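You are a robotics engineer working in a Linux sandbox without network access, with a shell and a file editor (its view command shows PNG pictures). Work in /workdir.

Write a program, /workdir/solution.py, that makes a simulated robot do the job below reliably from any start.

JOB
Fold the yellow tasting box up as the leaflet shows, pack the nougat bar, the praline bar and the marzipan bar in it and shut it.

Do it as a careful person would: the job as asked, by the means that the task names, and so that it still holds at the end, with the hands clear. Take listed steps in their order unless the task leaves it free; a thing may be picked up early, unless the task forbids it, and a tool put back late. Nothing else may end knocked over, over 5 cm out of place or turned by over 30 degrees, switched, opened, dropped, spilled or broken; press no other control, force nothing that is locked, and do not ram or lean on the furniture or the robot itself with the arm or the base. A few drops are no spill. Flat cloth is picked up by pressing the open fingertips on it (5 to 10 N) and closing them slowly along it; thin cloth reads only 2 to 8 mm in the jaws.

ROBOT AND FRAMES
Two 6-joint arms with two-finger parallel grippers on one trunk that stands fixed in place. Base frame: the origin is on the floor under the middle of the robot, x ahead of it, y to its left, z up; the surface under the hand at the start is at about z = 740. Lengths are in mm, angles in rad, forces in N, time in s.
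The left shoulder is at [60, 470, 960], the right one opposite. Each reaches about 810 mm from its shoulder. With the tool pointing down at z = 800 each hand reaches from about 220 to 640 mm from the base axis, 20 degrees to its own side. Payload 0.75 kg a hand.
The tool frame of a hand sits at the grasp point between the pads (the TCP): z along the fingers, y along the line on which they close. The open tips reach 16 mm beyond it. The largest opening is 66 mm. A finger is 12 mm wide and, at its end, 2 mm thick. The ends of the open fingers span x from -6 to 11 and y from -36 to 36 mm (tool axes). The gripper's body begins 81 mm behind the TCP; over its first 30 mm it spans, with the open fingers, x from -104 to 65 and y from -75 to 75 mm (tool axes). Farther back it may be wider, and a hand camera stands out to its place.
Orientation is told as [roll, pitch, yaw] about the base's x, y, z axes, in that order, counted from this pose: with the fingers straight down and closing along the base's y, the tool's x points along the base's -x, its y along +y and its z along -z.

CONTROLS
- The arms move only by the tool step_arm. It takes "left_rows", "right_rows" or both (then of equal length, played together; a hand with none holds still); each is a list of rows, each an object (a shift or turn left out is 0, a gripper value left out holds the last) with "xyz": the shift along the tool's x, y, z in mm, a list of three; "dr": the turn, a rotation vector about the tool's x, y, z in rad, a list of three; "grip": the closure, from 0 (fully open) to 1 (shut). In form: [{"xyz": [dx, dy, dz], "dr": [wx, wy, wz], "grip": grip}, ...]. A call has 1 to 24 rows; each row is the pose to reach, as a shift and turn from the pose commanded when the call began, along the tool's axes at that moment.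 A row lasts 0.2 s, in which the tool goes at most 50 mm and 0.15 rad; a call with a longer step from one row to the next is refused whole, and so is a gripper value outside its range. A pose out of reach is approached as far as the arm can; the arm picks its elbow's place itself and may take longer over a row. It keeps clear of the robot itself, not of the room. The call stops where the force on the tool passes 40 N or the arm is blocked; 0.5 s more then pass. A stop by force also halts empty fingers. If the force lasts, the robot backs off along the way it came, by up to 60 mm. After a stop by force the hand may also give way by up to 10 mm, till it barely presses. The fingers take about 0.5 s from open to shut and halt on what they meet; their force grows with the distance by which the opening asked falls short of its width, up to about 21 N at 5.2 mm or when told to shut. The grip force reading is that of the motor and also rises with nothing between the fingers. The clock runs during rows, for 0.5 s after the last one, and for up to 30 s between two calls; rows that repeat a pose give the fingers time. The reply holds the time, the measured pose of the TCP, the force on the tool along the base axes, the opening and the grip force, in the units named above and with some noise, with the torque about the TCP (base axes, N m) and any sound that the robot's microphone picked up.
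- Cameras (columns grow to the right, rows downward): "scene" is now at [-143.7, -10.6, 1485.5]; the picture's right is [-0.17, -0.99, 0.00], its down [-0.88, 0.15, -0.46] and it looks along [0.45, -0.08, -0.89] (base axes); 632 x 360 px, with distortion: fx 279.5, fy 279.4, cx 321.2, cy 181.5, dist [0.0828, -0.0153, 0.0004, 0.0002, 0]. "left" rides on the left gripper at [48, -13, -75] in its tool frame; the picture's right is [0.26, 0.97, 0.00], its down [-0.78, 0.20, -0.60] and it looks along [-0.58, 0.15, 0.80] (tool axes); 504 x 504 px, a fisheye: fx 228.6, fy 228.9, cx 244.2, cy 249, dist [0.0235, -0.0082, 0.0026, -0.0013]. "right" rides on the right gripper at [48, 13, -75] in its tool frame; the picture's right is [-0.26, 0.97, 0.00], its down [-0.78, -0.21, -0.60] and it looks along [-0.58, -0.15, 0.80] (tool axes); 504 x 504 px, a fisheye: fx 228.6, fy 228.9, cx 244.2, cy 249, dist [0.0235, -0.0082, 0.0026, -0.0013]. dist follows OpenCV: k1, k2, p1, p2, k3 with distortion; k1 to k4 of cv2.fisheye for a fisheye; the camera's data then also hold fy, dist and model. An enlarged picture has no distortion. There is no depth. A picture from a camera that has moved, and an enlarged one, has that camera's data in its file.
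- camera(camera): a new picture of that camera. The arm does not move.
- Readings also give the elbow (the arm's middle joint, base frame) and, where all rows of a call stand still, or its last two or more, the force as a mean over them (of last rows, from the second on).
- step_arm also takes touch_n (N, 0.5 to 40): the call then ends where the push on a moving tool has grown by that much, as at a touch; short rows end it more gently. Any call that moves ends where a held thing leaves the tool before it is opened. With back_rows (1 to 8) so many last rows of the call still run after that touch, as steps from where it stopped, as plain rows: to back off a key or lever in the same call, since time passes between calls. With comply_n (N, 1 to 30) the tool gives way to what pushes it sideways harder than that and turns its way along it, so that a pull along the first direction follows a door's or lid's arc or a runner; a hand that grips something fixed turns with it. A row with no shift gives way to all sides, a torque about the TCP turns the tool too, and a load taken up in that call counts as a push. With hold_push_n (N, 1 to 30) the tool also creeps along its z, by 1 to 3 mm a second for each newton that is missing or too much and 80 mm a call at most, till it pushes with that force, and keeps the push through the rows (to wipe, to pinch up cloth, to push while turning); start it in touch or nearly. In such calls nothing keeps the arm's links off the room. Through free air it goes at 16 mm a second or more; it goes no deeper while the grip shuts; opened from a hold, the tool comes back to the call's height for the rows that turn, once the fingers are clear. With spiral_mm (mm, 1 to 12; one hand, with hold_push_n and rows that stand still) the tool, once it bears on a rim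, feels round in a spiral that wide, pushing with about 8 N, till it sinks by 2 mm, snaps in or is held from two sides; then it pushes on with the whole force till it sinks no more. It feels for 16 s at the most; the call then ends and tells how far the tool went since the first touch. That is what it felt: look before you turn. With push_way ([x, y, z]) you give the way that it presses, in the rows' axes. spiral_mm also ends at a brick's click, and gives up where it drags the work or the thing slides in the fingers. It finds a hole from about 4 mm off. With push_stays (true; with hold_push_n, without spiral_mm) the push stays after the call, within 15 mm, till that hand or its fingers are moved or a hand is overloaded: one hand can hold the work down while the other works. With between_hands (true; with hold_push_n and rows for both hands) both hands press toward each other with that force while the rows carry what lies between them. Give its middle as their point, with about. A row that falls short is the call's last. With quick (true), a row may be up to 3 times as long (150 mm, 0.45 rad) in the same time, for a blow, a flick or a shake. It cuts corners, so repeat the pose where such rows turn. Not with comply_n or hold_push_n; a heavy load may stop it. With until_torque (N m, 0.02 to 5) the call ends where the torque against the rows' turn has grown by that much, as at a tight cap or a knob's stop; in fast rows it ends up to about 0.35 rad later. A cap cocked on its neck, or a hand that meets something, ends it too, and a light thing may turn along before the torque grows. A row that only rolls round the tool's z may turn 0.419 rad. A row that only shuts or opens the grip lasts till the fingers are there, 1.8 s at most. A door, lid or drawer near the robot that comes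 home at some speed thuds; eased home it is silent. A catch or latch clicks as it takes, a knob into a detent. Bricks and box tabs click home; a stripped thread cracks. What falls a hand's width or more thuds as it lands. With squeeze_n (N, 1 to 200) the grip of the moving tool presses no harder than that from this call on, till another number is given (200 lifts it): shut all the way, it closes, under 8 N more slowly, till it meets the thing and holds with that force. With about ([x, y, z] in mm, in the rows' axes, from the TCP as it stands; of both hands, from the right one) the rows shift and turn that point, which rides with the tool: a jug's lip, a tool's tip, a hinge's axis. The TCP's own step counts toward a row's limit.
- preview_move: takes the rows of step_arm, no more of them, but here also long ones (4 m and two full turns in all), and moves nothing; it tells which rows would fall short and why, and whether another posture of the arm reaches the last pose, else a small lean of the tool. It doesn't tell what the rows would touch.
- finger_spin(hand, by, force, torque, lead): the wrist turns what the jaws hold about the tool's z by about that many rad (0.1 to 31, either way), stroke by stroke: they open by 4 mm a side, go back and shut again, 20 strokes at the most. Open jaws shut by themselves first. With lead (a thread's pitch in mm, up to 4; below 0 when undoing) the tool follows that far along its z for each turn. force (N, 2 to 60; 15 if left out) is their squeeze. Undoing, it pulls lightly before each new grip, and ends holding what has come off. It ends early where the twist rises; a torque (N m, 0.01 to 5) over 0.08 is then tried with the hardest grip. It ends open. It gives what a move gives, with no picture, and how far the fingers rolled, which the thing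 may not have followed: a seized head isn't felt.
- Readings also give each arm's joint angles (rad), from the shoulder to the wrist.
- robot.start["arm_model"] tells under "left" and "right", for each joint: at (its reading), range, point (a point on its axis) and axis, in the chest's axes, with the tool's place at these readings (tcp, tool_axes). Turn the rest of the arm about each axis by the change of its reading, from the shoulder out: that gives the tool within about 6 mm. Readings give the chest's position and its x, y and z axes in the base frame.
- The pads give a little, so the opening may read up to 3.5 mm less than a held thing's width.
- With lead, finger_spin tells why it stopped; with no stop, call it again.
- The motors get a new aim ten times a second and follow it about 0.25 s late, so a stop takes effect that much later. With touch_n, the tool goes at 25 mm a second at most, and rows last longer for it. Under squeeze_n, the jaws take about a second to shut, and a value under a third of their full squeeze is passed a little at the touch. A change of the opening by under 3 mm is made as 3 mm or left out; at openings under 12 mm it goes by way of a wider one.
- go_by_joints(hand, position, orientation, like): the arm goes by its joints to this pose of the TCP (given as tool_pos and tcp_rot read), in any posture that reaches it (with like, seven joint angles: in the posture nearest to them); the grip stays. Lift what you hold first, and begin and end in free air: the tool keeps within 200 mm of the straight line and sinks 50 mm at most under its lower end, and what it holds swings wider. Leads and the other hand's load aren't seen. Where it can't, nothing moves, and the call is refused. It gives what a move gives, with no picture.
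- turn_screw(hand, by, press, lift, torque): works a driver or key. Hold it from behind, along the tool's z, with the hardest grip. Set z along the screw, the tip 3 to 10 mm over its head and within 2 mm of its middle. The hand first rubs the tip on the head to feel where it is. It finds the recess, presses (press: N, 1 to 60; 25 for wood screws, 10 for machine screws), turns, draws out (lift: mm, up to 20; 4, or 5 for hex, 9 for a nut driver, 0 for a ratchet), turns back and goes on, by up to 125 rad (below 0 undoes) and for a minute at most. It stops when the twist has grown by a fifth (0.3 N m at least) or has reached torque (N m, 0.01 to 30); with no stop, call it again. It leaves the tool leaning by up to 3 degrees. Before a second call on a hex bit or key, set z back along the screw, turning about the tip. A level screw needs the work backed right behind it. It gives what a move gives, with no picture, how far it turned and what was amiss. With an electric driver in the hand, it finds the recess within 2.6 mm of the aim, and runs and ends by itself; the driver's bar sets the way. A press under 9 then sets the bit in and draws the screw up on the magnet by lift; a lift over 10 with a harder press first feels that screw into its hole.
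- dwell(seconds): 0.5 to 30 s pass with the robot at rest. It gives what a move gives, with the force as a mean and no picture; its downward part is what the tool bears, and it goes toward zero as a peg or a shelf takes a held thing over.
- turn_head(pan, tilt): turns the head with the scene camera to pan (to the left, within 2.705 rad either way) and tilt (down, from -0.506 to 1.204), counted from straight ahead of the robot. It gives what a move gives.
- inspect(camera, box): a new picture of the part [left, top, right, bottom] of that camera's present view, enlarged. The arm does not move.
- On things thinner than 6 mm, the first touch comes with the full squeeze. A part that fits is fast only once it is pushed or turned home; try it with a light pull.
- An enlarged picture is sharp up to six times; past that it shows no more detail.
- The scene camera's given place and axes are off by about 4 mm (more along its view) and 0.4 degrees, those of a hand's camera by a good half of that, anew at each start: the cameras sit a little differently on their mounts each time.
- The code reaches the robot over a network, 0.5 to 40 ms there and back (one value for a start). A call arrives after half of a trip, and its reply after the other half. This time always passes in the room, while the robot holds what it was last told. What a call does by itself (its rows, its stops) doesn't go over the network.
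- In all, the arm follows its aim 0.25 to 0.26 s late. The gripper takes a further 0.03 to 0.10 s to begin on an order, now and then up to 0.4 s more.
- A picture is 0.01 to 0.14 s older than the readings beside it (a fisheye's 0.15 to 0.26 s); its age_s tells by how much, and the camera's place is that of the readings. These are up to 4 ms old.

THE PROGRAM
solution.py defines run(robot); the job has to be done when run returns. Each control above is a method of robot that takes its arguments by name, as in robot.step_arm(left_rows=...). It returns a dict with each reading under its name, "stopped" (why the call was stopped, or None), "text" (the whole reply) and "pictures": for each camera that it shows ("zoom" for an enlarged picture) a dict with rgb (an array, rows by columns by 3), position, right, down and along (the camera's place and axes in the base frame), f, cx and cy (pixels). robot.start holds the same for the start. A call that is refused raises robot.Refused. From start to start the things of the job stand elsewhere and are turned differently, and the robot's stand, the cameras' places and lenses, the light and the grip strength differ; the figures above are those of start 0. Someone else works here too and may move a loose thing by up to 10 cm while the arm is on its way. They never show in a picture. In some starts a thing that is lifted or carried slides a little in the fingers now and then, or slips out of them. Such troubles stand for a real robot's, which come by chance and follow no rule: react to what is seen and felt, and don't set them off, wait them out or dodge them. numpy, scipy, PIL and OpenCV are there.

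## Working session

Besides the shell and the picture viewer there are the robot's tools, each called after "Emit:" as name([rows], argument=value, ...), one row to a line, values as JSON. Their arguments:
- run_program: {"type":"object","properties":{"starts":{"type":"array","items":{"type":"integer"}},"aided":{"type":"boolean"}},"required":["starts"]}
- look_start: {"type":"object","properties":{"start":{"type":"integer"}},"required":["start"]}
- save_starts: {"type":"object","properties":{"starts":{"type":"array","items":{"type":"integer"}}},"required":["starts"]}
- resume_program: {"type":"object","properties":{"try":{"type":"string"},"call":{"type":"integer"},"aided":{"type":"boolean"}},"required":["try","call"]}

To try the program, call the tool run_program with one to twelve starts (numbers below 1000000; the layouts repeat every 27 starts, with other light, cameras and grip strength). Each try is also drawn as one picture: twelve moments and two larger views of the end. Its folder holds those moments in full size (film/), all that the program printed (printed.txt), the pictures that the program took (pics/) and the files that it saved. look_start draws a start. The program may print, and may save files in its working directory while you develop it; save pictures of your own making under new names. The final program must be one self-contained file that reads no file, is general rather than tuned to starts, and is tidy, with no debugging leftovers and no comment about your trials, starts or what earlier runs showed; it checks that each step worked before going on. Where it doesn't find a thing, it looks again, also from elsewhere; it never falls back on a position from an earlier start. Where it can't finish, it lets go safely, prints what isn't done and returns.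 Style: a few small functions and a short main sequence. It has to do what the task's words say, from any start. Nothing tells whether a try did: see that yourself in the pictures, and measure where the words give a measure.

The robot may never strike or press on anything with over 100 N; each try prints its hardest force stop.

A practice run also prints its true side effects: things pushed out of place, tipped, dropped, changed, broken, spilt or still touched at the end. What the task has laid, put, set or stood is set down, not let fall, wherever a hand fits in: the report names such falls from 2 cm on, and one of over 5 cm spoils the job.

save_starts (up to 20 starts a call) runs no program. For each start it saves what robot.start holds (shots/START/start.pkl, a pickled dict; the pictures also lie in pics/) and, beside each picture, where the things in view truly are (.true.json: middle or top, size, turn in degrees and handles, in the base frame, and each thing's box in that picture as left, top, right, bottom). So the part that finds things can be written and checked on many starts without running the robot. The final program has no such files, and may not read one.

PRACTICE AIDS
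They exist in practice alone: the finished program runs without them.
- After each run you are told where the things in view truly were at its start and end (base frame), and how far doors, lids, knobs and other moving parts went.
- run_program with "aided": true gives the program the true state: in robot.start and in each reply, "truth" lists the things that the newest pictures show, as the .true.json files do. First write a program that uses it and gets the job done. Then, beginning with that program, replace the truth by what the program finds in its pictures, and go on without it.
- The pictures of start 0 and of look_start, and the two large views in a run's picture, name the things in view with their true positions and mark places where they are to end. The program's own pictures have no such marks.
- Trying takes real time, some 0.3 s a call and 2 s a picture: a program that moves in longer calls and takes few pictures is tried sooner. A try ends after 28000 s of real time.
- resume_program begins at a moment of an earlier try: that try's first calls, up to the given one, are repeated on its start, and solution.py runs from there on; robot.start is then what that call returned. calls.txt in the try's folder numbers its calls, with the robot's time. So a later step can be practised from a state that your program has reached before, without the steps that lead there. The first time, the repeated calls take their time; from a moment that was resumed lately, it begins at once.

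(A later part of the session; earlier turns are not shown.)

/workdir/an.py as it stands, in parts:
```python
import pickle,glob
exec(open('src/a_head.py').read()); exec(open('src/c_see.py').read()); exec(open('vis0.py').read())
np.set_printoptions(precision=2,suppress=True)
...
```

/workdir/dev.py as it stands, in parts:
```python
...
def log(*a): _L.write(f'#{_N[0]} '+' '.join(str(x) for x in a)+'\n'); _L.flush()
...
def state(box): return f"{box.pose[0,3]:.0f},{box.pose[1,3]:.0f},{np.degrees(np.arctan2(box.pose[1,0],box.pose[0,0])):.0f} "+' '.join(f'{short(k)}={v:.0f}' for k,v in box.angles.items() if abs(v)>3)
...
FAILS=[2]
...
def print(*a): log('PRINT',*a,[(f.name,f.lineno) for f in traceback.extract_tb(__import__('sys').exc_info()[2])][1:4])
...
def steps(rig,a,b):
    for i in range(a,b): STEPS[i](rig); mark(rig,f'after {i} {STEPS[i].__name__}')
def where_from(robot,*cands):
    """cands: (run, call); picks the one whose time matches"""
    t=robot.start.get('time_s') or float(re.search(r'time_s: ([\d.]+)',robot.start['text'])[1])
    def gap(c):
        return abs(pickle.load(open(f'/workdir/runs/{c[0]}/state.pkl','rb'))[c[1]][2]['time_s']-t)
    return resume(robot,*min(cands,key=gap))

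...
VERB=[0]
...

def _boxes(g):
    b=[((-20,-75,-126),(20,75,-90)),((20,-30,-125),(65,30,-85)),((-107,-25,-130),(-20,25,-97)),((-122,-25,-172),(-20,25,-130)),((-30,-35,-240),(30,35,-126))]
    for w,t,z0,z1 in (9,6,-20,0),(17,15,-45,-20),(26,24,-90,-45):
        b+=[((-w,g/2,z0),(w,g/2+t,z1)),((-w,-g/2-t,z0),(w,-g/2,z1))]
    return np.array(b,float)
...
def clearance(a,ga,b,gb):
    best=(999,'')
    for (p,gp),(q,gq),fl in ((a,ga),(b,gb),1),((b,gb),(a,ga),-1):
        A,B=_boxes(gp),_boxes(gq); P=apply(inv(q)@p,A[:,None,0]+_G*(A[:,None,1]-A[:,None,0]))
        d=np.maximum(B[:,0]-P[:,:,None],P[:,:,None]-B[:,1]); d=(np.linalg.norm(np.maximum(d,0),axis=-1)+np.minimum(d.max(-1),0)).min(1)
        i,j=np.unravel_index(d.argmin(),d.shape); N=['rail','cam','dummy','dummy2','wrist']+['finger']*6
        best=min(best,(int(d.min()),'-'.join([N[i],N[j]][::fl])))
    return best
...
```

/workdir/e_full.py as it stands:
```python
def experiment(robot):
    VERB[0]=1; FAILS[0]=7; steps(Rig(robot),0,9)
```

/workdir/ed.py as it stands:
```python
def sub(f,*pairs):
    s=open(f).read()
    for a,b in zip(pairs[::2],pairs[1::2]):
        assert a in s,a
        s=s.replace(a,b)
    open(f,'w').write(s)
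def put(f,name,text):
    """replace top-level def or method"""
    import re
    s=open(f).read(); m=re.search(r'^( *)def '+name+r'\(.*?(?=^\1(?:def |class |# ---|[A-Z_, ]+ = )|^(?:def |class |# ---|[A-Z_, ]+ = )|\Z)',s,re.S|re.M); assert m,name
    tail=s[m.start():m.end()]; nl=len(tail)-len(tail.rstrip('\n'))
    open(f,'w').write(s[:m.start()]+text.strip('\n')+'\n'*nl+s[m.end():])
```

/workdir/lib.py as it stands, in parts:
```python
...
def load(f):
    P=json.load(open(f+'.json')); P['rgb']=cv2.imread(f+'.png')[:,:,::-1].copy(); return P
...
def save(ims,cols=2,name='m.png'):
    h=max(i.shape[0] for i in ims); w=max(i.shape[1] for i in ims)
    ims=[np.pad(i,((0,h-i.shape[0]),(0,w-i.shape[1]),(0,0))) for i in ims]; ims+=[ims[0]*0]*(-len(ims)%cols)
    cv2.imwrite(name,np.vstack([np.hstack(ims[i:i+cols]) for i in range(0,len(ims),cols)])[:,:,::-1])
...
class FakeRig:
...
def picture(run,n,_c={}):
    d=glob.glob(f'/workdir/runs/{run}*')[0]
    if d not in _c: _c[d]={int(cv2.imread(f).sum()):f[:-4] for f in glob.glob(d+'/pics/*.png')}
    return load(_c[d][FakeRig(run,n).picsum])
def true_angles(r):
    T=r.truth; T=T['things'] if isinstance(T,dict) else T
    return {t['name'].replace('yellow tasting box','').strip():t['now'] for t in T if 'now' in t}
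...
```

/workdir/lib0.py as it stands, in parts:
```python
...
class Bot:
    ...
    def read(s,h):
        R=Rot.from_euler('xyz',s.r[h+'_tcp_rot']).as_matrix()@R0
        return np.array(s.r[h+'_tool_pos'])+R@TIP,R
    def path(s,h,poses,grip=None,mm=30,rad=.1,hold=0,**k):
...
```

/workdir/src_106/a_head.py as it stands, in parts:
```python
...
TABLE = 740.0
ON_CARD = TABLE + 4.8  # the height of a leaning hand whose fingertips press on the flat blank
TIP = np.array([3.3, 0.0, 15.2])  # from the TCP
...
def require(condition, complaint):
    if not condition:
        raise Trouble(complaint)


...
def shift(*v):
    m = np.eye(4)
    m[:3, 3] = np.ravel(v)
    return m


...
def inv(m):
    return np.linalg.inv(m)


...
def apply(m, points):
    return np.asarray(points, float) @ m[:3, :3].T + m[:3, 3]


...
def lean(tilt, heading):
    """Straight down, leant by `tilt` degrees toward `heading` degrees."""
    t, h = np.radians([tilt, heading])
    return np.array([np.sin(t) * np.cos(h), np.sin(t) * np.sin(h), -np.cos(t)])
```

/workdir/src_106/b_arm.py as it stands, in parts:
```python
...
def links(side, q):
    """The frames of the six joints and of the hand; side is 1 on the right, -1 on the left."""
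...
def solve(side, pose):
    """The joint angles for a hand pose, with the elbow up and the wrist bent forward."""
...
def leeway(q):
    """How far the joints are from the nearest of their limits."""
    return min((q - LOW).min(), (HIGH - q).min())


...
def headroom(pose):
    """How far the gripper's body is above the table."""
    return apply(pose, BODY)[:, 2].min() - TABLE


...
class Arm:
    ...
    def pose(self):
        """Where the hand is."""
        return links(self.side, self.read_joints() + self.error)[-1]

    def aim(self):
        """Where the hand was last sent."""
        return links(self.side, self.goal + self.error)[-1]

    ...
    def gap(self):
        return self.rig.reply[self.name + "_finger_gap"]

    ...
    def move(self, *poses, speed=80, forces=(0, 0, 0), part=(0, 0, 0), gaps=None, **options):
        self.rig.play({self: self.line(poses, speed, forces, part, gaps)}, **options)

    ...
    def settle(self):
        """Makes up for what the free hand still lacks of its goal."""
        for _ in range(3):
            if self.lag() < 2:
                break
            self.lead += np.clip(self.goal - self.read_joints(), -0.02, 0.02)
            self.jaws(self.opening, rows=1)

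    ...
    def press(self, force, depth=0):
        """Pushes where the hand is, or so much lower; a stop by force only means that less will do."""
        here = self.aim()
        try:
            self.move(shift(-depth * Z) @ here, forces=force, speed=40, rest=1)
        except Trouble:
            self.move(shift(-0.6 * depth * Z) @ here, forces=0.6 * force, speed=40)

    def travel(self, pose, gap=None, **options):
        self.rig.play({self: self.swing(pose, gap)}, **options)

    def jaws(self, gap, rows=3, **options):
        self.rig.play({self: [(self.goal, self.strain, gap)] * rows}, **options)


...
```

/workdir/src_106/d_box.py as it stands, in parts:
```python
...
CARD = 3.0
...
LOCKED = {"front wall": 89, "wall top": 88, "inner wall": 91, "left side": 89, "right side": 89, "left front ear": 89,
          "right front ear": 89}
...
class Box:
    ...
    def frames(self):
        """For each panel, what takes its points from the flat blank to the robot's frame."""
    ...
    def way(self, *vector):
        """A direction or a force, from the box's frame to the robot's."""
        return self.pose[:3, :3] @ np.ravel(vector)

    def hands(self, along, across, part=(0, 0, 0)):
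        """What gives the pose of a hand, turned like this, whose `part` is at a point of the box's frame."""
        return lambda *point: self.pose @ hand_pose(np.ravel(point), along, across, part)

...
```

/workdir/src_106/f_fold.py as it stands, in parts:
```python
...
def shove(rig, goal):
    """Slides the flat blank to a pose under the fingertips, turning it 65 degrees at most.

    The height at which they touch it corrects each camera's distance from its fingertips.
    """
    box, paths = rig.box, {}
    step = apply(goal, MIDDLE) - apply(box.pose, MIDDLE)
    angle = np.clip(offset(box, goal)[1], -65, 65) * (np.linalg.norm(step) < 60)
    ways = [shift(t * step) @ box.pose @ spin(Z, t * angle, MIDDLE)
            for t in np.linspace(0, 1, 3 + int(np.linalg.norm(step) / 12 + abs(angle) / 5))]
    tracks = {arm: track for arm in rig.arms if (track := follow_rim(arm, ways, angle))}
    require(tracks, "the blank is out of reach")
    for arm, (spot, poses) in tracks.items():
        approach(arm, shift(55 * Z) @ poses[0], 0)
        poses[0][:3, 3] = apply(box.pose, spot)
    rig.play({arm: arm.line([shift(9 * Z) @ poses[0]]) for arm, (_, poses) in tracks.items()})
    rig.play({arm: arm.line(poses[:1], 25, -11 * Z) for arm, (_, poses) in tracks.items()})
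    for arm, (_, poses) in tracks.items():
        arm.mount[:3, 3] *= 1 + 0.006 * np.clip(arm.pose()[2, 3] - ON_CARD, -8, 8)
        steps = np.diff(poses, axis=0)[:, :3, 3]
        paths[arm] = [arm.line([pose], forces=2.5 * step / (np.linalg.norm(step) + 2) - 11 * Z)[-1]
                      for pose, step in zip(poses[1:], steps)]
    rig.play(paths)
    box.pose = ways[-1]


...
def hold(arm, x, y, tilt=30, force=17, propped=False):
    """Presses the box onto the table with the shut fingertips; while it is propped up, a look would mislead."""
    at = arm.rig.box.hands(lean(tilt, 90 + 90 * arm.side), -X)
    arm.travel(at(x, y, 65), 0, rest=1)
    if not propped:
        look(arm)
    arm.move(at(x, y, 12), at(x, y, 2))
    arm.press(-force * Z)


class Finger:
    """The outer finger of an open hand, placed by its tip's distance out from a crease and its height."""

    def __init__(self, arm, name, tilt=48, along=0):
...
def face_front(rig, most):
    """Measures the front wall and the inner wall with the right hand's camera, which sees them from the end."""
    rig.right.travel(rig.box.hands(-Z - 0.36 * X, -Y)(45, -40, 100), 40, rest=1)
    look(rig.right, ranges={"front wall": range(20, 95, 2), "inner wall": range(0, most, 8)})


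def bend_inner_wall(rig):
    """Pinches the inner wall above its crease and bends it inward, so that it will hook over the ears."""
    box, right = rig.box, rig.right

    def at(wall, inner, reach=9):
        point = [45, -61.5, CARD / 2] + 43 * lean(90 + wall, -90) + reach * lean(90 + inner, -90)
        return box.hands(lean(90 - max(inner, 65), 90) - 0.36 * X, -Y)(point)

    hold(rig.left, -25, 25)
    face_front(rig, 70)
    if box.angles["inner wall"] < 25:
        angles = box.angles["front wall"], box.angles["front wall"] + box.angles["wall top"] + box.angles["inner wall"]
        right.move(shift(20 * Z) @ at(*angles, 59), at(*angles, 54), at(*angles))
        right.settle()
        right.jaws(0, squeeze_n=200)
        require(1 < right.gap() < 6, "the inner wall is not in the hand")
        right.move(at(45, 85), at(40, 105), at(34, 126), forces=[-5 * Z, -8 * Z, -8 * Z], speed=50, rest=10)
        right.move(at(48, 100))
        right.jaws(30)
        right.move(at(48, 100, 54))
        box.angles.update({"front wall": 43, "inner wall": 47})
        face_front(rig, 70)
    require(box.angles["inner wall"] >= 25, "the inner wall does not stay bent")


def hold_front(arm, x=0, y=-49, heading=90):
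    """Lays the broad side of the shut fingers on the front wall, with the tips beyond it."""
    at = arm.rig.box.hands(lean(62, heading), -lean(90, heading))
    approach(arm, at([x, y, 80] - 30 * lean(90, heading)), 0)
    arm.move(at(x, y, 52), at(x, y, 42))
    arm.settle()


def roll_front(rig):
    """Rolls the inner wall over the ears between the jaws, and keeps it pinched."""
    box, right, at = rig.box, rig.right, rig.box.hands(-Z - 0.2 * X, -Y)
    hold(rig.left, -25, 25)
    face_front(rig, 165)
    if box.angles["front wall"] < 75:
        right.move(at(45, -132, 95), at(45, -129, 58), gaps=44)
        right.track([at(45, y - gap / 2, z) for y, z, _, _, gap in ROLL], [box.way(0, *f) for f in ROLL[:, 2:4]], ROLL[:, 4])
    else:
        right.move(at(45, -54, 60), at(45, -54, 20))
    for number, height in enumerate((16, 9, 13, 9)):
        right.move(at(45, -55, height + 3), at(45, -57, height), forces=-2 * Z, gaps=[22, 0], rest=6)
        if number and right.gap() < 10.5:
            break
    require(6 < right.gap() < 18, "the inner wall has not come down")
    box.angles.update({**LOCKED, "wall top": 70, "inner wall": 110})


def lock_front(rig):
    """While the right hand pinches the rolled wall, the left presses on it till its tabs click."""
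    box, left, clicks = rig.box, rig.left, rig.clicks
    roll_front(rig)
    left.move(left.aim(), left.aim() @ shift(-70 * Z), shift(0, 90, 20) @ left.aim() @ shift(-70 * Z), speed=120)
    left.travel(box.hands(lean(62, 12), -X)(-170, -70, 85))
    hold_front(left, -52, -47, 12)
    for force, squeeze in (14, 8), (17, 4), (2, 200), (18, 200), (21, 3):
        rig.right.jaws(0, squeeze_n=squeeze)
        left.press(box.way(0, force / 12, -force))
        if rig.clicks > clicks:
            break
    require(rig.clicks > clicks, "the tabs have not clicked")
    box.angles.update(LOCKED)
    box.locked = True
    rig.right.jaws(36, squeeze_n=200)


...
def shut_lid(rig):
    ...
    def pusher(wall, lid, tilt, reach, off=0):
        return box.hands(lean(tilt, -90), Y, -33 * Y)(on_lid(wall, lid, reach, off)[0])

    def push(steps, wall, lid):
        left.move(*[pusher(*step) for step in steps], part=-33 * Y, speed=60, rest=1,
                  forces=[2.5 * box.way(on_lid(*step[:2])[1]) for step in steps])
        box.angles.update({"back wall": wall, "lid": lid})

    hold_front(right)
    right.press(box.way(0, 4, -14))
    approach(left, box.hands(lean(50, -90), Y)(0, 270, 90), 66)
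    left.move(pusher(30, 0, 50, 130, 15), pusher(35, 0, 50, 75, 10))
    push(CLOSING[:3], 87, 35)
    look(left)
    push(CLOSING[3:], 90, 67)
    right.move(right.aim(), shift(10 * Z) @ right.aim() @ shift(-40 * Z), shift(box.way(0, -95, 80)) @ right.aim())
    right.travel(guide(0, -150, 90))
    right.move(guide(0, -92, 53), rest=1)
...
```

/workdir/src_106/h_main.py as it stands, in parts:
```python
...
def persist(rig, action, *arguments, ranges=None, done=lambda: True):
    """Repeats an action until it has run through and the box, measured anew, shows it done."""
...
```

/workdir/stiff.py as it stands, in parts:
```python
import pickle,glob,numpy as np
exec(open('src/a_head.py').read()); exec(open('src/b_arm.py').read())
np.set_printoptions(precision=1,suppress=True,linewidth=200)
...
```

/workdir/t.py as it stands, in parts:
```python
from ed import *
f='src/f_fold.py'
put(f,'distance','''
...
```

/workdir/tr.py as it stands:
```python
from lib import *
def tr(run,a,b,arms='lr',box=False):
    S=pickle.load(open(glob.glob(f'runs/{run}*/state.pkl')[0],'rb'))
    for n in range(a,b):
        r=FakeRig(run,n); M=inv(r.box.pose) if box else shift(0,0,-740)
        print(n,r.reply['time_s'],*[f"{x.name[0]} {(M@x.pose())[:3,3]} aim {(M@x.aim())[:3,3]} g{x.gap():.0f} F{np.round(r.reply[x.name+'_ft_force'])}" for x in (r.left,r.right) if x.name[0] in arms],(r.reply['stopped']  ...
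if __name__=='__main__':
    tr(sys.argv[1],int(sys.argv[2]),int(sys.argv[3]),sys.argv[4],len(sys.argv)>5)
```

View /workdir/m.png

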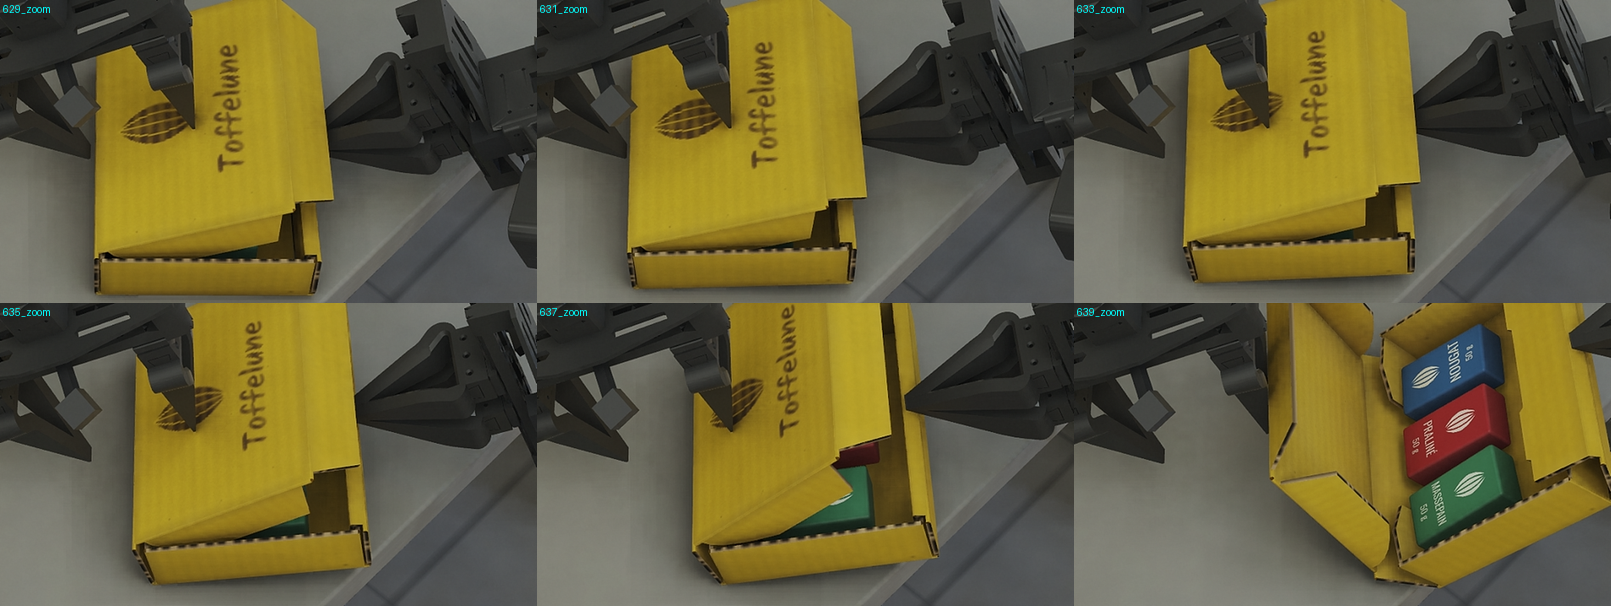

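```bash
cd /workdir && python3 tr.py 106_start35 310 338 lr b | cut -c1-170 | sed 's/  */ /g'; grep -h "held" runs/106_start35/log.txt | tr '\n' ' '
```

```text
310 509.4 l [-27.5 27.7 7.5] aim [-26.1 26.2 2. ] g0 F[ 3. -8. 27.] r [ 44.3 -65.1 33.8] aim [ 45. -64. 31.] g44 F[ 4. -0. 11.] 
311 510.2 l [-27.5 27.6 7.5] aim [-26.1 26.2 2. ] g0 F[ 3. -7. 28.] r [ 44.1 -67. 25.6] aim [ 45. -65. 25.] g44 F[ 8. 0. 10.] 
312 511.0 l [-27.7 27.2 7.5] aim [-26.1 26.2 2. ] g0 F[ 3. -9. 25.] r [ 42.4 -63.7 23.1] aim [ 45. -65. 20.] g36 F[-2. -8. 10.] 
313 513.2 l [-27.8 25.4 7.4] aim [-26.1 26.2 2. ] g0 F[ 5. -10. 24.] r [ 41.7 -59.7 23.1] aim [ 45. -57. 16.] g14 F[-4. -2. 18.] 
314 515.3 l [-27.9 25.5 7.4] aim [-26.1 26.2 2. ] g0 F[ 4. -8. 26.] r [ 43.9 -60.3 15.1] aim [ 45. -57. 9.] g12 F[-3. -2. 16.] 
315 517.5 l [-28. 25.6 7.4] aim [-26.1 26.2 2. ] g0 F[ 4. -8. 25.] r [ 45.6 -61.2 11.7] aim [ 45. -57. 13.] g10 F[-2. -1. 9.] 
316 520.3 l [-150.4 28.1 81.4] aim [-151.1 28.4 82.6] g0 F[11. -7. -5.] r [ 45.5 -61.5 11.2] aim [ 45. -57. 13.] g8 F[-2. -1. 7.] 
317 523.6 l [-169.7 -67.2 87.5] aim [-170. -70. 85.] g0 F[ 8. -2. -7.] r [ 45.5 -61.4 11.2] aim [ 45. -57. 13.] g8 F[-0. 0. 5.] 
318 525.2 l [-82.3 -54. 78.6] aim [-81.3 -53.2 80. ] g0 F[-5. 6. 4.] r [ 45.6 -61.3 11.2] aim [ 45. -57. 13.] g8 F[-1. 0. 6.] 
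319 525.2 l [-81.5 -55.5 75.2] aim [-80.5 -54.8 76.6] g0 F[-5. 6. 4.] r [ 46.3 -61.1 11.2] aim [ 45.7 -56.7 13. ] g8 F[-1. 0. 6.] 
320 526.7 l [-52.3 -46.7 43.5] aim [-52. -47. 42.] g0 F[-6. 7. 10.] r [ 46.3 -60.9 11.1] aim [ 45.7 -56.7 13. ] g8 F[ 0. -0. 6.] 
321 527.9 l [-52. -46.4 43.5] aim [-52. -47. 42.] g0 F[-5. 5. 8.] r [ 46.1 -61. 11. ] aim [ 45.7 -56.7 13. ] g8 F[-3. -2. 6.] 
322 529.2 l [-57.6 -43.8 39.5] aim [-52. -47. 42.] g0 F[ 3. -8. 20.] r [ 45.4 -61.2 10.7] aim [ 45.7 -56.7 13. ] g9 F[-2. -1. 5.] 
323 530.4 l [-59.4 -43.8 36.6] aim [-52. -47. 42.] g0 F[ 0. -2. 23.] r [ 45.6 -61.3 10.2] aim [ 45.7 -56.7 13. ] g9 F[-3. -2. 5.] 
324 531.4 l [-60. -43.6 36.4] aim [-52. -47. 42.] g0 F[ 0. -3. 26.] r [ 45.6 -61.3 10.2] aim [ 45.7 -56.7 13. ] g9 F[-3. -2. 4.] 
325 532.5 l [-60. -43.6 36.3] aim [-52. -47. 42.] g0 F[ 1. -4. 26.] r [ 45.5 -61.2 10.2] aim [ 45.7 -56.7 13. ] g8 F[2. 3. 7.] 
326 533.9 l [-51.8 -44.6 46.9] aim [-52. -47. 42.] g0 F[ 0. -0. -1.] r [ 45.5 -61.2 10.3] aim [ 45.7 -56.7 13. ] g8 F[ 1. 2. 12.] 
327 535.0 l [-51.8 -44.6 46.9] aim [-52. -47. 42.] g0 F[ 0. 1. -1.] r [ 45.5 -61.2 10.3] aim [ 45.7 -56.7 13. ] g8 F[ 2. 4. 12.] 
328 536.4 l [-60. -44.1 36. ] aim [-52. -47. 42.] g0 F[ 0. -6. 25.] r [ 45.2 -60.9 10.2] aim [ 45.7 -56.7 13. ] g8 F[1. 4. 5.] 
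329 537.5 l [-60.1 -44.1 36. ] aim [-52. -47. 42.] g0 F[ 0. -6. 25.] r [ 45.2 -60.9 10.2] aim [ 45.7 -56.7 13. ] g9 F[-0. 2. 5.] 
330 538.5 l [-60.3 -44.1 35.8] aim [-52. -47. 42.] g0 F[ 2. -10. 29.] r [ 45. -61.1 10.3] aim [ 45.7 -56.7 13. ] g9 F[0. 3. 4.] 
331 539.7 l [-59.6 -43.7 37.9] aim [-60.3 -44.1 35.8] g0 F[-2. 3. -3.] r [ 45.1 -61.1 10.3] aim [ 45.7 -56.7 13. ] g9 F[-0. 2. 6.] 
332 540.8 l [-58.6 -43. 39.2] aim [-60.3 -44.1 35.8] g0 F[-2. 2. -4.] r [ 45.1 -61.1 10.3] aim [ 45.7 -56.7 13. ] g9 F[-1. 1. 6.] 
333 541.6 l [-58.6 -43. 39.2] aim [-60.3 -44.1 35.8] g0 F[-3. 3. -6.] r [ 45. -61.1 10.4] aim [ 45.1 -61.1 10.3] g9 F[ 9. 11. -3.] 
334 542.9 l [-58.6 -43. 39.2] aim [-60.3 -44.1 35.8] g0 F[-2. 3. -4.] r [ 45.7 -61.9 9.7] aim [ 45.1 -61.1 10.3] g35 F[ 9. 10. 1.] 
335 544.1 l [-84.4 -47.7 68.3] aim [-85.3 -49.7 66.5] g0 F[ 6. -6. -6.] r [ 45.8 -61.9 9.6] aim [ 45.1 -61.1 10.3] g35 F[10. 11. 0.] 
336 545.2 l [-84.9 -48.4 68.6] aim [-85.3 -49.7 66.5] g0 F[ 6. -6. -7.] r [ 52.3 -61.5 52. ] aim [ 50.8 -61.1 54.8] g36 F[ 9. 11. -6.] 
337 546.4 l [-86.1 -47.4 103.3] aim [-85.3 -49.7 101.7] g0 F[ 6. -6. -7.] r [ 51.9 -60.6 87.1] aim [ 50.8 -61.1 90. ] g36 F[-1. -0. -7.] 
#117   held (-103, 0) [-102,1,6] #133   held (-38, 20) [-38,20,6] #156   held (38, 20) [38,20,5] #184   held (38, 20) [39,20,3] #201   held (38, -20) [39,-20,3] #217   held (-38, 20) [-37,22,8] #234   held (-38, -20) [-37,-19,7] #273   held (-25, 25) [-26,28,8] #284   held (-25, 25) [-25,26,8] #301   held (-25, 25) [-25,27,8] 
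```

```bash
cd /workdir && cat lib.py | head -40; cat > t34.py <<'E'
from lib import *
import re
for d in sorted(sum([glob.glob(f'runs/{r}_*') for r in sys.argv[1:]],[])):
    L=open(d+'/log.txt').read().split('\n'); run=d[5:]
    for i,l in enumerate(L):
        if l.endswith('bend_inner_wall'):
            looks=[x for x in L[i:i+8] if 'look r' in x]
            if len(looks)<2: continue
            a,b=[int(x.split()[0][1:]) for x in looks[:2]]
            o=[]
            for n in range(b-6,b-2):
                r=FakeRig(run,n); M=inv(r.box.pose)
                o.append(f"{(M@r.right.pose())[1:3,3].round().astype(int)}/{(M@r.right.aim())[1:3,3].round().astype(int)}")
            print(run,*o,' '.join(x for x in looks[1].split()[3:] if 'd(' not in x))
E
python3 t34.py 105 106
```

```text
import glob,json,pickle,sys,copy,time
for _f in sorted(glob.glob('/workdir/src/*.py')): exec(compile(open(_f).read(),_f,'exec'))
np.set_printoptions(precision=1,suppress=True,linewidth=200)
def load(f):
    P=json.load(open(f+'.json')); P['rgb']=cv2.imread(f+'.png')[:,:,::-1].copy(); return P
def draw(view,m,s=1):
    im=cv2.resize(view.picture['rgb'],None,fx=s,fy=s)
    for p,g in zip(m.pixels,m.good): cv2.circle(im,tuple(int(round(v)) for v in (p+.5)*s-.5),1,(0,0,255) if g else (255,0,0),-1)
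    return im
def save(ims,cols=2,name='m.png'):
    h=max(i.shape[0] for i in ims); w=max(i.shape[1] for i in ims)
    ims=[np.pad(i,((0,h-i.shape[0]),(0,w-i.shape[1]),(0,0))) for i in ims]; ims+=[ims[0]*0]*(-len(ims)%cols)
    cv2.imwrite(name,np.vstack([np.hstack(ims[i:i+cols]) for i in range(0,len(ims),cols)])[:,:,::-1])
def ang(box): return {k:round(v,1) for k,v in box.angles.items() if abs(v)>1.5}
def where(m): return np.array([m[0,3],m[1,3],np.degrees(np.arctan2(m[1,0],m[0,0]))])
class FakeRig:
    def __init__(s,run,n):
        st,arms,s.reply=pickle.load(open(glob.glob(f'/workdir/runs/{run}*/state.pkl')[0],'rb'))[n]
        s.__dict__.update(st)
        if isinstance(st.get('box'),dict): s.box=Box.__new__(Box); s.box.lid_down=False; s.box.locked=st['box']['angles']['inner wall']>75; s.box.__dict__.update(st['box'])
        for nm,d in zip(('left','right'),arms):
            a=Arm.__new__(Arm); a.__dict__.update(d); a.rig=s; setattr(s,nm,a)
def picture(run,n,_c={}):
    d=glob.glob(f'/workdir/runs/{run}*')[0]
    if d not in _c: _c[d]={int(cv2.imread(f).sum()):f[:-4] for f in glob.glob(d+'/pics/*.png')}
    return load(_c[d][FakeRig(run,n).picsum])
def true_angles(r):
    T=r.truth; T=T['things'] if isinstance(T,dict) else T
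    return {t['name'].replace('yellow tasting box','').strip():t['now'] for t in T if 'now' in t}
def looks(d,acts,kind):
    act=None
    for l in open(d+'/log.txt'):
        w=l.split()
        if len(w)>1 and not l.split(' ',1)[1].startswith(' ') and w[1] not in('TXT','PRINT','MARK'): act=w[1]
        if act in acts and ' '.join(w[1:3]).startswith(kind): yield int(w[0][1:]),act
105_start27 [-96  40]/[-97  40] [-92  20]/[-92  33] [-88  37]/[-89  42] [-88  40]/[-89  42] [0,1,1] 0.01 432,7,-86 IW=53 FW=34
105_start28 [-97  39]/[-98  39] [-95  21]/[-92  33] [-90  39]/[-89  42] [-88  40]/[-89  42] [0,1,0] 0.01 438,4,-87 IW=53/41 FW=36/43
105_start29 [-94  40]/[-97  40] [-95  21]/[-92  33] [-87  37]/[-89  42] [-89  40]/[-89  42] [-2,1,1] 0.01 423,7,-87 IW=48
105_start30 [-96  39]/[-98  39] [-94  21]/[-92  33] [-89  38]/[-89  42] [-89  40]/[-89  42] [0,1,0] 0.01 426,7,-86 IW=53/41 FW=36
105_start32 [-95  39]/[-97  40] [-95  20]/[-92  33] [-90  37]/[-89  42] [-88  38]/[-89  42] [-2,-2,-2] 0.02 424,6,-88 IW=52/42 FW=38/44
105_start33 [-94  39]/[-97  39] [-93  20]/[-92  33] [-86  38]/[-89  42] [-88  40]/[-89  42] [-1,1,0] 0.01 426,8,-83 IW=52/41 FW=38
105_start36 [-95  39]/[-96  40] [-94  19]/[-92  33] [-88  37]/[-89  42] [-89  40]/[-89  42] [1,1,2] 0.01 425,10,-86 IW=51 FW=39
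105_start37 [-95  40]/[-96  41] [-91  21]/[-92  33] [-89  37]/[-89  42] [-90  39]/[-89  42] [-1,0,0] 0.02 429,14,-88 IW=53/41 FW=34/43
106_start31 [-94  42]/[-96  41] [-90  21]/[-92  33] [-90  36]/[-89  42] [-88  38]/[-89  42] [-2,0,0] 0.03 429,6,-85 IW=56/47 FW=25/36
106_start34 [-96  40]/[-97  39] [-92  20]/[-92  33] [-85  38]/[-89  42] [-86  38]/[-89  42] [2,0,1] 0.02 426,15,-84 IW=51/43 FW=38
106_start35 [-95  40]/[-97  39] [-95  20]/[-92  33] [-89  38]/[-89  42] [-89  40]/[-89  42] [0,0,0] 0.01 432,-2,-88 IW=51 FW=41
106_start36 [-95  36]/[-97  39] [-96  21]/[-92  33] [-87  38]/[-89  42] [-88  40]/[-89  42] [-1,1,0] 0.01 427,5,-88 IW=50 FW=44
106_start38 [-94  39]/[-97  40] [-95  20]/[-92  33] [-88  38]/[-89  42] [-88  39]/[-89  42] [0,0,0] 0.01 431,7,-85 IW=52 FW=38
106_start39 [-96  39]/[-97  39] [-96  21]/[-92  33] [-87  38]/[-89  42] [-88  40]/[-89  42] [0,0,-1] 0.01 430,8,-87 IW=50 FW=42
106_start40 [-96  39]/[-97  39] [-96  21]/[-92  33] [-89  39]/[-89  42] [-90  40]/[-89  42] [-1,1,1] 0.02 437,8,-89 IW=51 FW=43
106_start59 [-94  40]/[-96  40] [-91  20]/[-92  33] [-87  37]/[-89  42] [-89  40]/[-89  42] [0,0,1] 0.03 423,5,-85 IW=53 FW=34
```

```bash
cd /workdir && cat > t35.py <<'E'
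from lib import *
import re
for d in sorted(sum([glob.glob(f'runs/{r}_*') for r in sys.argv[1:]],[])):
    L=open(d+'/log.txt').read().split('\n'); run=d[5:]
    for i,l in enumerate(L):
        if l.endswith(' lock_front'):
            seg=L[i+1:i+12]; seg=seg[:[k for k,x in enumerate(seg+[' survey']) if ' survey' in x][0]+1]
            looks=[x for x in seg if 'look l' in x]
            if len(looks)<2: continue
            a=int(looks[1].split()[0][1:]); cl=[(int(x.split()[0][1:])-a,x.count('click')) for x in seg if 'heard' in x]
            held=[x.split()[-1] for x in seg if 'held' in x]
            n=a+(cl[0][0] if cl else 6)
            o=[]
            for k in a+1,n:
                r=FakeRig(run,k); M=inv(r.box.pose); o.append((M@r.left.pose())[:3,3].round().astype(int))
            T=true_angles(FakeRig(run,a)); e=int(seg[-1].split()[0][1:]); U=true_angles(FakeRig(run,e))
            print(run,held[0][-3:],*o,'r',(M@r.right.pose())[1:3,3].round().astype(int),'g%.0f'%r.right.gap(),cl,'WT',T.get('wall top'),'->',U.get('wall top'),'LS',T.get('left side'))
E
python3 t35.py 105 106; python3 - <<'E'
import sys; sys.path.insert(0,'/workdir')
from lib import *
ims=[picture('106_start35',319)['rgb'],cv2.imread('runs/106_start35/v319.jpg')[:,:,::-1]]
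save(ims,2)
E
```

```text
105_start27 ,5] [-52 -48  44] [-53 -45  42] r [-60   9] g9 [(8, 2)] WT 58.4 -> None LS 88.4
105_start28 ,3] [-52 -47  41] [-56 -50  36] r [-62   7] g9 [(5, 2)] WT 58.5 -> None LS 88.7
105_start29 ,4] [-51 -43  44] [-53 -47  42] r [-60  11] g9 [(7, 2)] WT 58.7 -> 85.9 LS 86.7
105_start30 ,5] [-52 -47  42] [-54 -48  40] r [-60   9] g9 [(4, 2)] WT 59.0 -> None LS 87.6
105_start32 ,3] [-52 -47  42] [-55 -49  40] r [-59   6] g9 [(5, 2)] WT 59.0 -> 83.8 LS 87.6
105_start33 ,4] [-53 -46  45] [-53 -45  43] r [-58  10] g9 [(7, 2)] WT 58.7 -> None LS 86.7
105_start36 ,5] [-51 -44  47] [-53 -44  44] r [-59   7] g9 [(7, 2)] WT 58.9 -> 88.2 LS 86.8
105_start37 ,3] [-52 -48  43] [-54 -47  40] r [-59   7] g9 [(4, 2)] WT 58.9 -> 91.3 LS 90.3
106_start34 ,3] [-51 -45  43] [-54 -48  40] r [-58   9] g9 [(8, 2)] WT 58.9 -> 83.8 LS 86.8
106_start35 ,8] [-52 -47  44] [-60 -44  36] r [-61  10] g8 [] WT 58.0 -> 36.0 LS 88.4
106_start36 ,5] [-52 -44  47] [-53 -43  45] r [-57   8] g9 [(7, 2)] WT 58.9 -> None LS 86.8
106_start38 ,4] [-52 -47  42] [-54 -47  40] r [-59   8] g9 [(4, 2)] WT 58.9 -> None LS 87.0
106_start39 ,6] [-53 -45  45] [-54 -44  43] r [-58  11] g9 [(8, 2)] WT 58.4 -> None LS 86.7
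106_start40 ,4] [-52 -47  41] [-55 -49  37] r [-63  11] g9 [(5, 2)] WT 58.6 -> 83.1 LS 86.7
106_start59 ,3] [-51 -45  42] [-53 -47  40] r [-59   8] g9 [(8, 2)] WT 58.2 -> None LS 89.6
```

View /workdir/m.png

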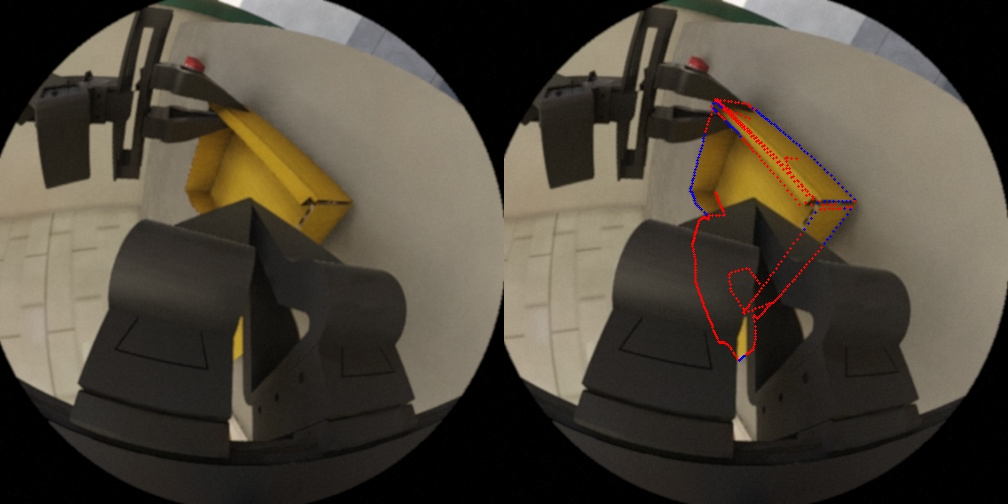

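```bash
cd /workdir && cat ed.py
cat > t36.py <<'E'
from lib import *
src=open('dev.py').read(); exec(src[src.index('def _boxes'):src.index('_play=')])
r=FakeRig('106_start35',320); box=r.box
for h in 12,25,30,40,50:
  for x in -52,-42,-35:
    at=box.hands(lean(62,h),-lean(90,h)); p=at(x,-46,40); q=solve(-1,p)-r.left.error
    p2=at(np.array([x,-46,80])-30*lean(90,h))
    print(h,x,'leeway %.2f'%leeway(q),np.round(q*100),clearance(p,0,r.right.pose(),9),clearance(p2,0,r.right.pose(),9),'wrist',links(-1,q)[4][:3,3],'cam',apply(p2,[65,0,-110]),'head %.0f'%headroom(p))
E
python3 t36.py
```

```text
def sub(f,*pairs):
    s=open(f).read()
    for a,b in zip(pairs[::2],pairs[1::2]):
        assert a in s,a
        s=s.replace(a,b)
    open(f,'w').write(s)
def put(f,name,text):
    """replace top-level def or method"""
    import re
    s=open(f).read(); m=re.search(r'^( *)def '+name+r'\(.*?(?=^\1(?:def |class |# ---|[A-Z_, ]+ = )|^(?:def |class |# ---|[A-Z_, ]+ = )|\Z)',s,re.S|re.M); assert m,name
    tail=s[m.start():m.end()]; nl=len(tail)-len(tail.rstrip('\n'))
    open(f,'w').write(s[:m.start()]+text.strip('\n')+'\n'*nl+s[m.end():])
12 -52 leeway 0.48 [  68.   69.  201.  233.   72. -120.] (44, 'rail-dummy2') (53, 'finger-dummy') wrist [343.7 239.1 880.6] cam [290.8 159.7 871.6] head 16
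12 -42 leeway 0.47 [  70.   70.  198.  234.   70. -119.] (34, 'rail-dummy2') (44, 'finger-dummy') wrist [344.1 229.1 880.6] cam [291.2 149.7 871.6] head 16
12 -35 leeway 0.46 [  72.   71.  196.  235.   69. -118.] (28, 'rail-dummy2') (38, 'finger-dummy') wrist [344.4 222.1 880.6] cam [291.4 142.7 871.6] head 16
25 -52 leeway 0.16 [  79.   67.  209.  279.   68. -141.] (37, 'rail-dummy2') (47, 'finger-dummy') wrist [303.3 224.4 880.6] cam [269.  135.8 871.6] head 16
25 -42 leeway 0.14 [  81.   68.  206.  281.   66. -141.] (27, 'rail-dummy2') (39, 'finger-dummy') wrist [303.7 214.4 880.6] cam [269.4 125.8 871.6] head 16
25 -35 leeway 0.13 [  82.   68.  204.  282.   65. -141.] (22, 'rail-dummy2') (33, 'finger-dummy') wrist [304.  207.4 880.6] cam [269.6 118.8 871.6] head 16
30 -52 leeway -0.03 [  84.   66.  210.  298.   68. -149.] (33, 'rail-dummy2') (44, 'finger-dummy') wrist [288.8 216.4 880.6] cam [262.2 125.4 871.6] head 16
30 -42 leeway -0.05 [  86.   67.  207.  300.   66. -149.] (25, 'rail-dummy2') (36, 'finger-dummy') wrist [289.2 206.4 880.6] cam [262.5 115.4 871.6] head 16
30 -35 leeway -0.06 [  87.   68.  205.  301.   64. -149.] (19, 'rail-dummy2') (31, 'finger-dummy') wrist [289.5 199.4 880.6] cam [262.8 108.4 871.6] head 16
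40 -52 leeway 0.01 [  93.   66.  211. -294.   68. -164.] (27, 'rail-dummy2') (39, 'finger-dummy') wrist [262.1 196.7 880.6] cam [251.3 103.  871.6] head 16
40 -42 leeway 0.04 [  95.   67.  208. -291.   66. -165.] (20, 'rail-dummy2') (32, 'finger-dummy') wrist [262.5 186.7 880.6] cam [251.6  93.  871.6] head 16
40 -35 leeway 0.05 [  96.   68.  205. -290.   64. -166.] (16, 'rail-dummy2') (28, 'finger-dummy') wrist [262.8 179.7 880.6] cam [251.9  86.  871.6] head 16
50 -52 leeway 0.37 [ 103.   67.  208. -258.   69. -179.] (22, 'rail-dummy2') (34, 'finger-dummy') wrist [239.2 172.7 880.6] cam [244.5  79.1 871.6] head 16
50 -42 leeway 0.41 [ 104.   68.  205. -254.   67. -181.] (17, 'rail-dummy2') (28, 'finger-dummy') wrist [239.6 162.7 880.6] cam [244.8  69.1 871.6] head 16
50 -35 leeway 0.43 [ 105.   69.  202. -252.   66. -183.] (14, 'rail-dummy') (25, 'finger-dummy') wrist [239.9 155.7 880.6] cam [245.1  62.1 871.6] head 16
```

```bash
cd /workdir && cat > t37.py <<'E'
from lib import *
import re
for d in sorted(sum([glob.glob(f'runs/{r}_*') for r in sys.argv[1:]],[])):
    S=pickle.load(open(d+'/state.pkl','rb')); run=d[5:]
    o=[[],[]]
    for i in 0,1:
        last=None
        for n in sorted(k for k in S if k>0):
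            m=S[n][1][i].get('mount')
            if m is not None:
                v=round(np.linalg.norm(m[:3,3]),1)
                if v!=last: o[i].append(v); last=v
    H=[[],[]]
    for l in open(d+'/log.txt'):
        m=re.search(r'held \((-?\d+).*,(-?\d+)\]',l)
        if m: H[int(m[1])>0].append(m[2])
    print(run,'L',*o[0],'|',*H[0],'   R',*o[1],'|',*H[1])
E
python3 t37.py 105 106
```

```text
105_start27 L 102.6 102.8 103.1 | 5 5 5 4 4 5 5    R 94.6 95.1 96.9 | 4 4 4
105_start28 L 103.7 103.5 103.4 103.0 | 4 4 3 4 5 3 3    R 99.6 98.6 98.8 | 5 4 4
105_start29 L 105.1 107.3 107.8 | 6 6 5 4 4 4 4    R 96.6 95.9 95.8 | 5 6 5
105_start30 L 102.1 100.7 100.3 | 5 4 5 4 6 5 5    R 102.3 101.9 102.8 | 6 5 5
105_start32 L 100.0 100.6 101.2 101.4 | 4 4 3 2 2 2 3    R 96.1 95.3 95.0 95.2 95.6 | 6 5 5 4
105_start33 L 104.4 106.4 106.8 | 5 5 3 4 4 3 4    R 105.5 105.2 105.5 | 5 6 5
105_start36 L 103.6 105.9 | 9 9 6 5 4 5 5    R 104.9 | 6 6 5 5
105_start37 L 101.3 100.8 | 6 6 4 4 5 3 3    R 100.8 100.2 100.7 | 7 7 6
106_start31 L 97.8 100.0 101.6 101.5 | 6 6 4 3 2 1 2 2 2 2    R 101.7 101.2 101.5 101.3 | 4 5 4
106_start34 L 103.9 103.4 104.4 104.5 | 5 5 3 2 4 4 3    R 102.6 106.3 104.8 105.6 | 5 5 4
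106_start35 L 103.3 98.3 96.4 97.7 | 6 6 8 7 8 8 8    R 100.5 100.6 102.3 101.2 | 5 3 3
106_start36 L 103.5 105.8 | 9 9 5 5 4 5 5    R 104.6 105.0 | 5 4 5
106_start38 L 100.1 101.1 101.5 101.8 | 5 5 3 3 3 4 4    R 101.4 101.0 101.1 | 5 5 4
106_start39 L 99.0 98.6 97.7 97.9 | 6 6 5 5 5 5 6    R 101.4 101.8 102.1 101.5 | 5 4 4
106_start40 L 100.8 96.2 97.3 98.7 98.8 | 4 4 4 4 4 4 4    R 103.6 102.8 102.5 102.1 102.2 | 6 4 5
106_start59 L 99.1 99.7 100.3 100.5 100.1 | 5 5 4 4 3 2 3    R 101.9 102.1 102.7 102.2 102.1 | 5 5 4
```

```bash
cd /workdir && cat > p.py <<'E'
from ed import *
sub('src/a_head.py','ON_CARD = TABLE + 4.8','ON_CARD = TABLE + 4.5')
sub('src/b_arm.py','''    def travel(self, pose''','''    def feel_card(self):
        """The height at which the fingertips press on flat card corrects the camera's distance from them."""
        self.mount[:3, 3] *= 1 + 0.005 * np.clip(self.pose()[2, 3] - ON_CARD, -6, 6)

    def travel(self, pose''')
f='src/f_fold.py'
sub(f,'''    """Slides the flat blank to a pose under the fingertips, turning it 65 degrees at most.

    The height at which they touch it corrects each camera's distance from its fingertips.
    """''','''    """Slides the flat blank to a pose under the fingertips, turning it 65 degrees at most."""''',
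'''        arm.mount[:3, 3] *= 1 + 0.006 * np.clip(arm.pose()[2, 3] - ON_CARD, -8, 8)
''','''        arm.feel_card()
''',
'''    arm.press(-force * Z)


class''','''    arm.press(-force * Z)
    if not propped:
        arm.feel_card()


class''',
'''    hold_front(right)
''','''    hold_front(right, 0, -43, 90)
''')
put(f,'bend_inner_wall','''
def bend_inner_wall(rig):
    """Pinches the inner wall above its crease and bends it inward, so that it will hook over the ears.

    That pushes the front wall down, so it is raised again by the same pinch.
    """
    box, right = rig.box, rig.right

    def at(wall, inner, reach=9):
        point = [45, -61.5, CARD / 2] + 43 * lean(90 + wall, -90) + reach * lean(90 + inner, -90)
        return box.hands(lean(90 - max(inner, 65), 90) - 0.36 * X, -Y)(point)

    hold(rig.left, -25, 25)
    face_front(rig, 70)
    if not ready_to_roll(box):
        angles = box.angles["front wall"], box.angles["front wall"] + box.angles["wall top"] + box.angles["inner wall"]
        right.move(shift(20 * Z) @ at(*angles, 59), at(*angles, 54), at(*angles))
        right.settle()
        right.jaws(0, squeeze_n=200)
        require(1 < right.gap() < 6, "the inner wall is not in the hand")
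        right.move(at(45, 85), at(40, 105), at(34, 126), forces=[-5 * Z, -7 * Z, -7 * Z], speed=50, rest=10)
        right.move(at(55, 112), at(80, 118), at(48, 100))
        right.jaws(30)
        right.move(at(48, 100, 54))
        box.angles.update({"front wall": 45, "inner wall": 47})
        face_front(rig, 70)
    require(ready_to_roll(box), "the front does not stay bent")
''')
sub(f,'''def bend_inner_wall''','''def ready_to_roll(box):
    return min(box.angles["front wall"], box.angles["inner wall"]) >= 28


def bend_inner_wall''',
'def hold_front(arm, x=0, y=-49, heading=90):','def hold_front(arm, x, y, heading):',
'''        right.move(at(45, -132, 95), at(45, -129, 58), gaps=44)
''','''        edge = apply(inv(box.pose) @ box.frames()["inner wall"], -139.5 * Y)
        right.move(at(45, -132, 95), at(45, -129, min(edge[2] - 8, 58)), gaps=44)
''')
put(f,'lock_front','''
def click_front(rig, y):
    """Presses on the pinched wall with the left hand, while the pinch is varied; tells whether its tabs clicked."""
    box, left, clicks = rig.box, rig.left, rig.clicks
    left.move(left.aim(), left.aim() @ shift(-70 * Z), shift(0, 70, 30) @ left.aim() @ shift(-70 * Z), speed=120)
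    left.travel(box.hands(lean(62, 18), -X)(-170, -70, 85))
    hold_front(left, -40, y, 18)
    for force, squeeze in (14, 8), (17, 4), (2, 200), (18, 200), (21, 3):
        rig.right.jaws(0, squeeze_n=squeeze)
        left.press(box.way(0, force / 12, -force))
        if rig.clicks > clicks:
            return True
    rig.right.jaws(0, squeeze_n=200)
    return False


def lock_front(rig):
    """Rolls the front wall and presses it home. The jaws then open wide, since a wall that springs back would wedge them."""
    box = rig.box
    roll_front(rig)
    try:
        box.locked = any(click_front(rig, y) for y in (-47, -50, -44))
    finally:
        rig.right.jaws(36 if box.locked else 66, squeeze_n=200)
    require(box.locked, "the tabs have not clicked")
    box.angles.update(LOCKED)
''')
E
python3 p.py; cat > e.py <<'E'
def experiment(robot):
    VERB[0]=1; FAILS[0]=4
    rig=where_from(robot,('106_start31',243),('106_start35',280),('106_start34',560))
    if _N[0]>500: steps(rig,8,9)
    else:
        persist(rig,bend_inner_wall); persist(rig,lock_front)
E
./mk.sh
```

```text
(no output)
```

```bash
cd /workdir && cat > p.py <<'E'
from ed import *
f='src/f_fold.py'
sub(f,'shift(0, 70, 30) @ left.aim()','shift(0, 90, 20) @ left.aim()',
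'''    roll_front(rig)
    try:
''','''    try:
        roll_front(rig)
''')
E
python3 p.py; cp e_full.py e.py; ./mk.sh; timeout 550 python3 mock.py 2>&1 | tail -5
```

```text
#167 PRINT fold_ear: the right hand cannot reach there [('fold_ear', 1067), ('move', 253), ('_p', 1737)]
#536 MARK after 8 shut t 777.1000000000007 real 33
```

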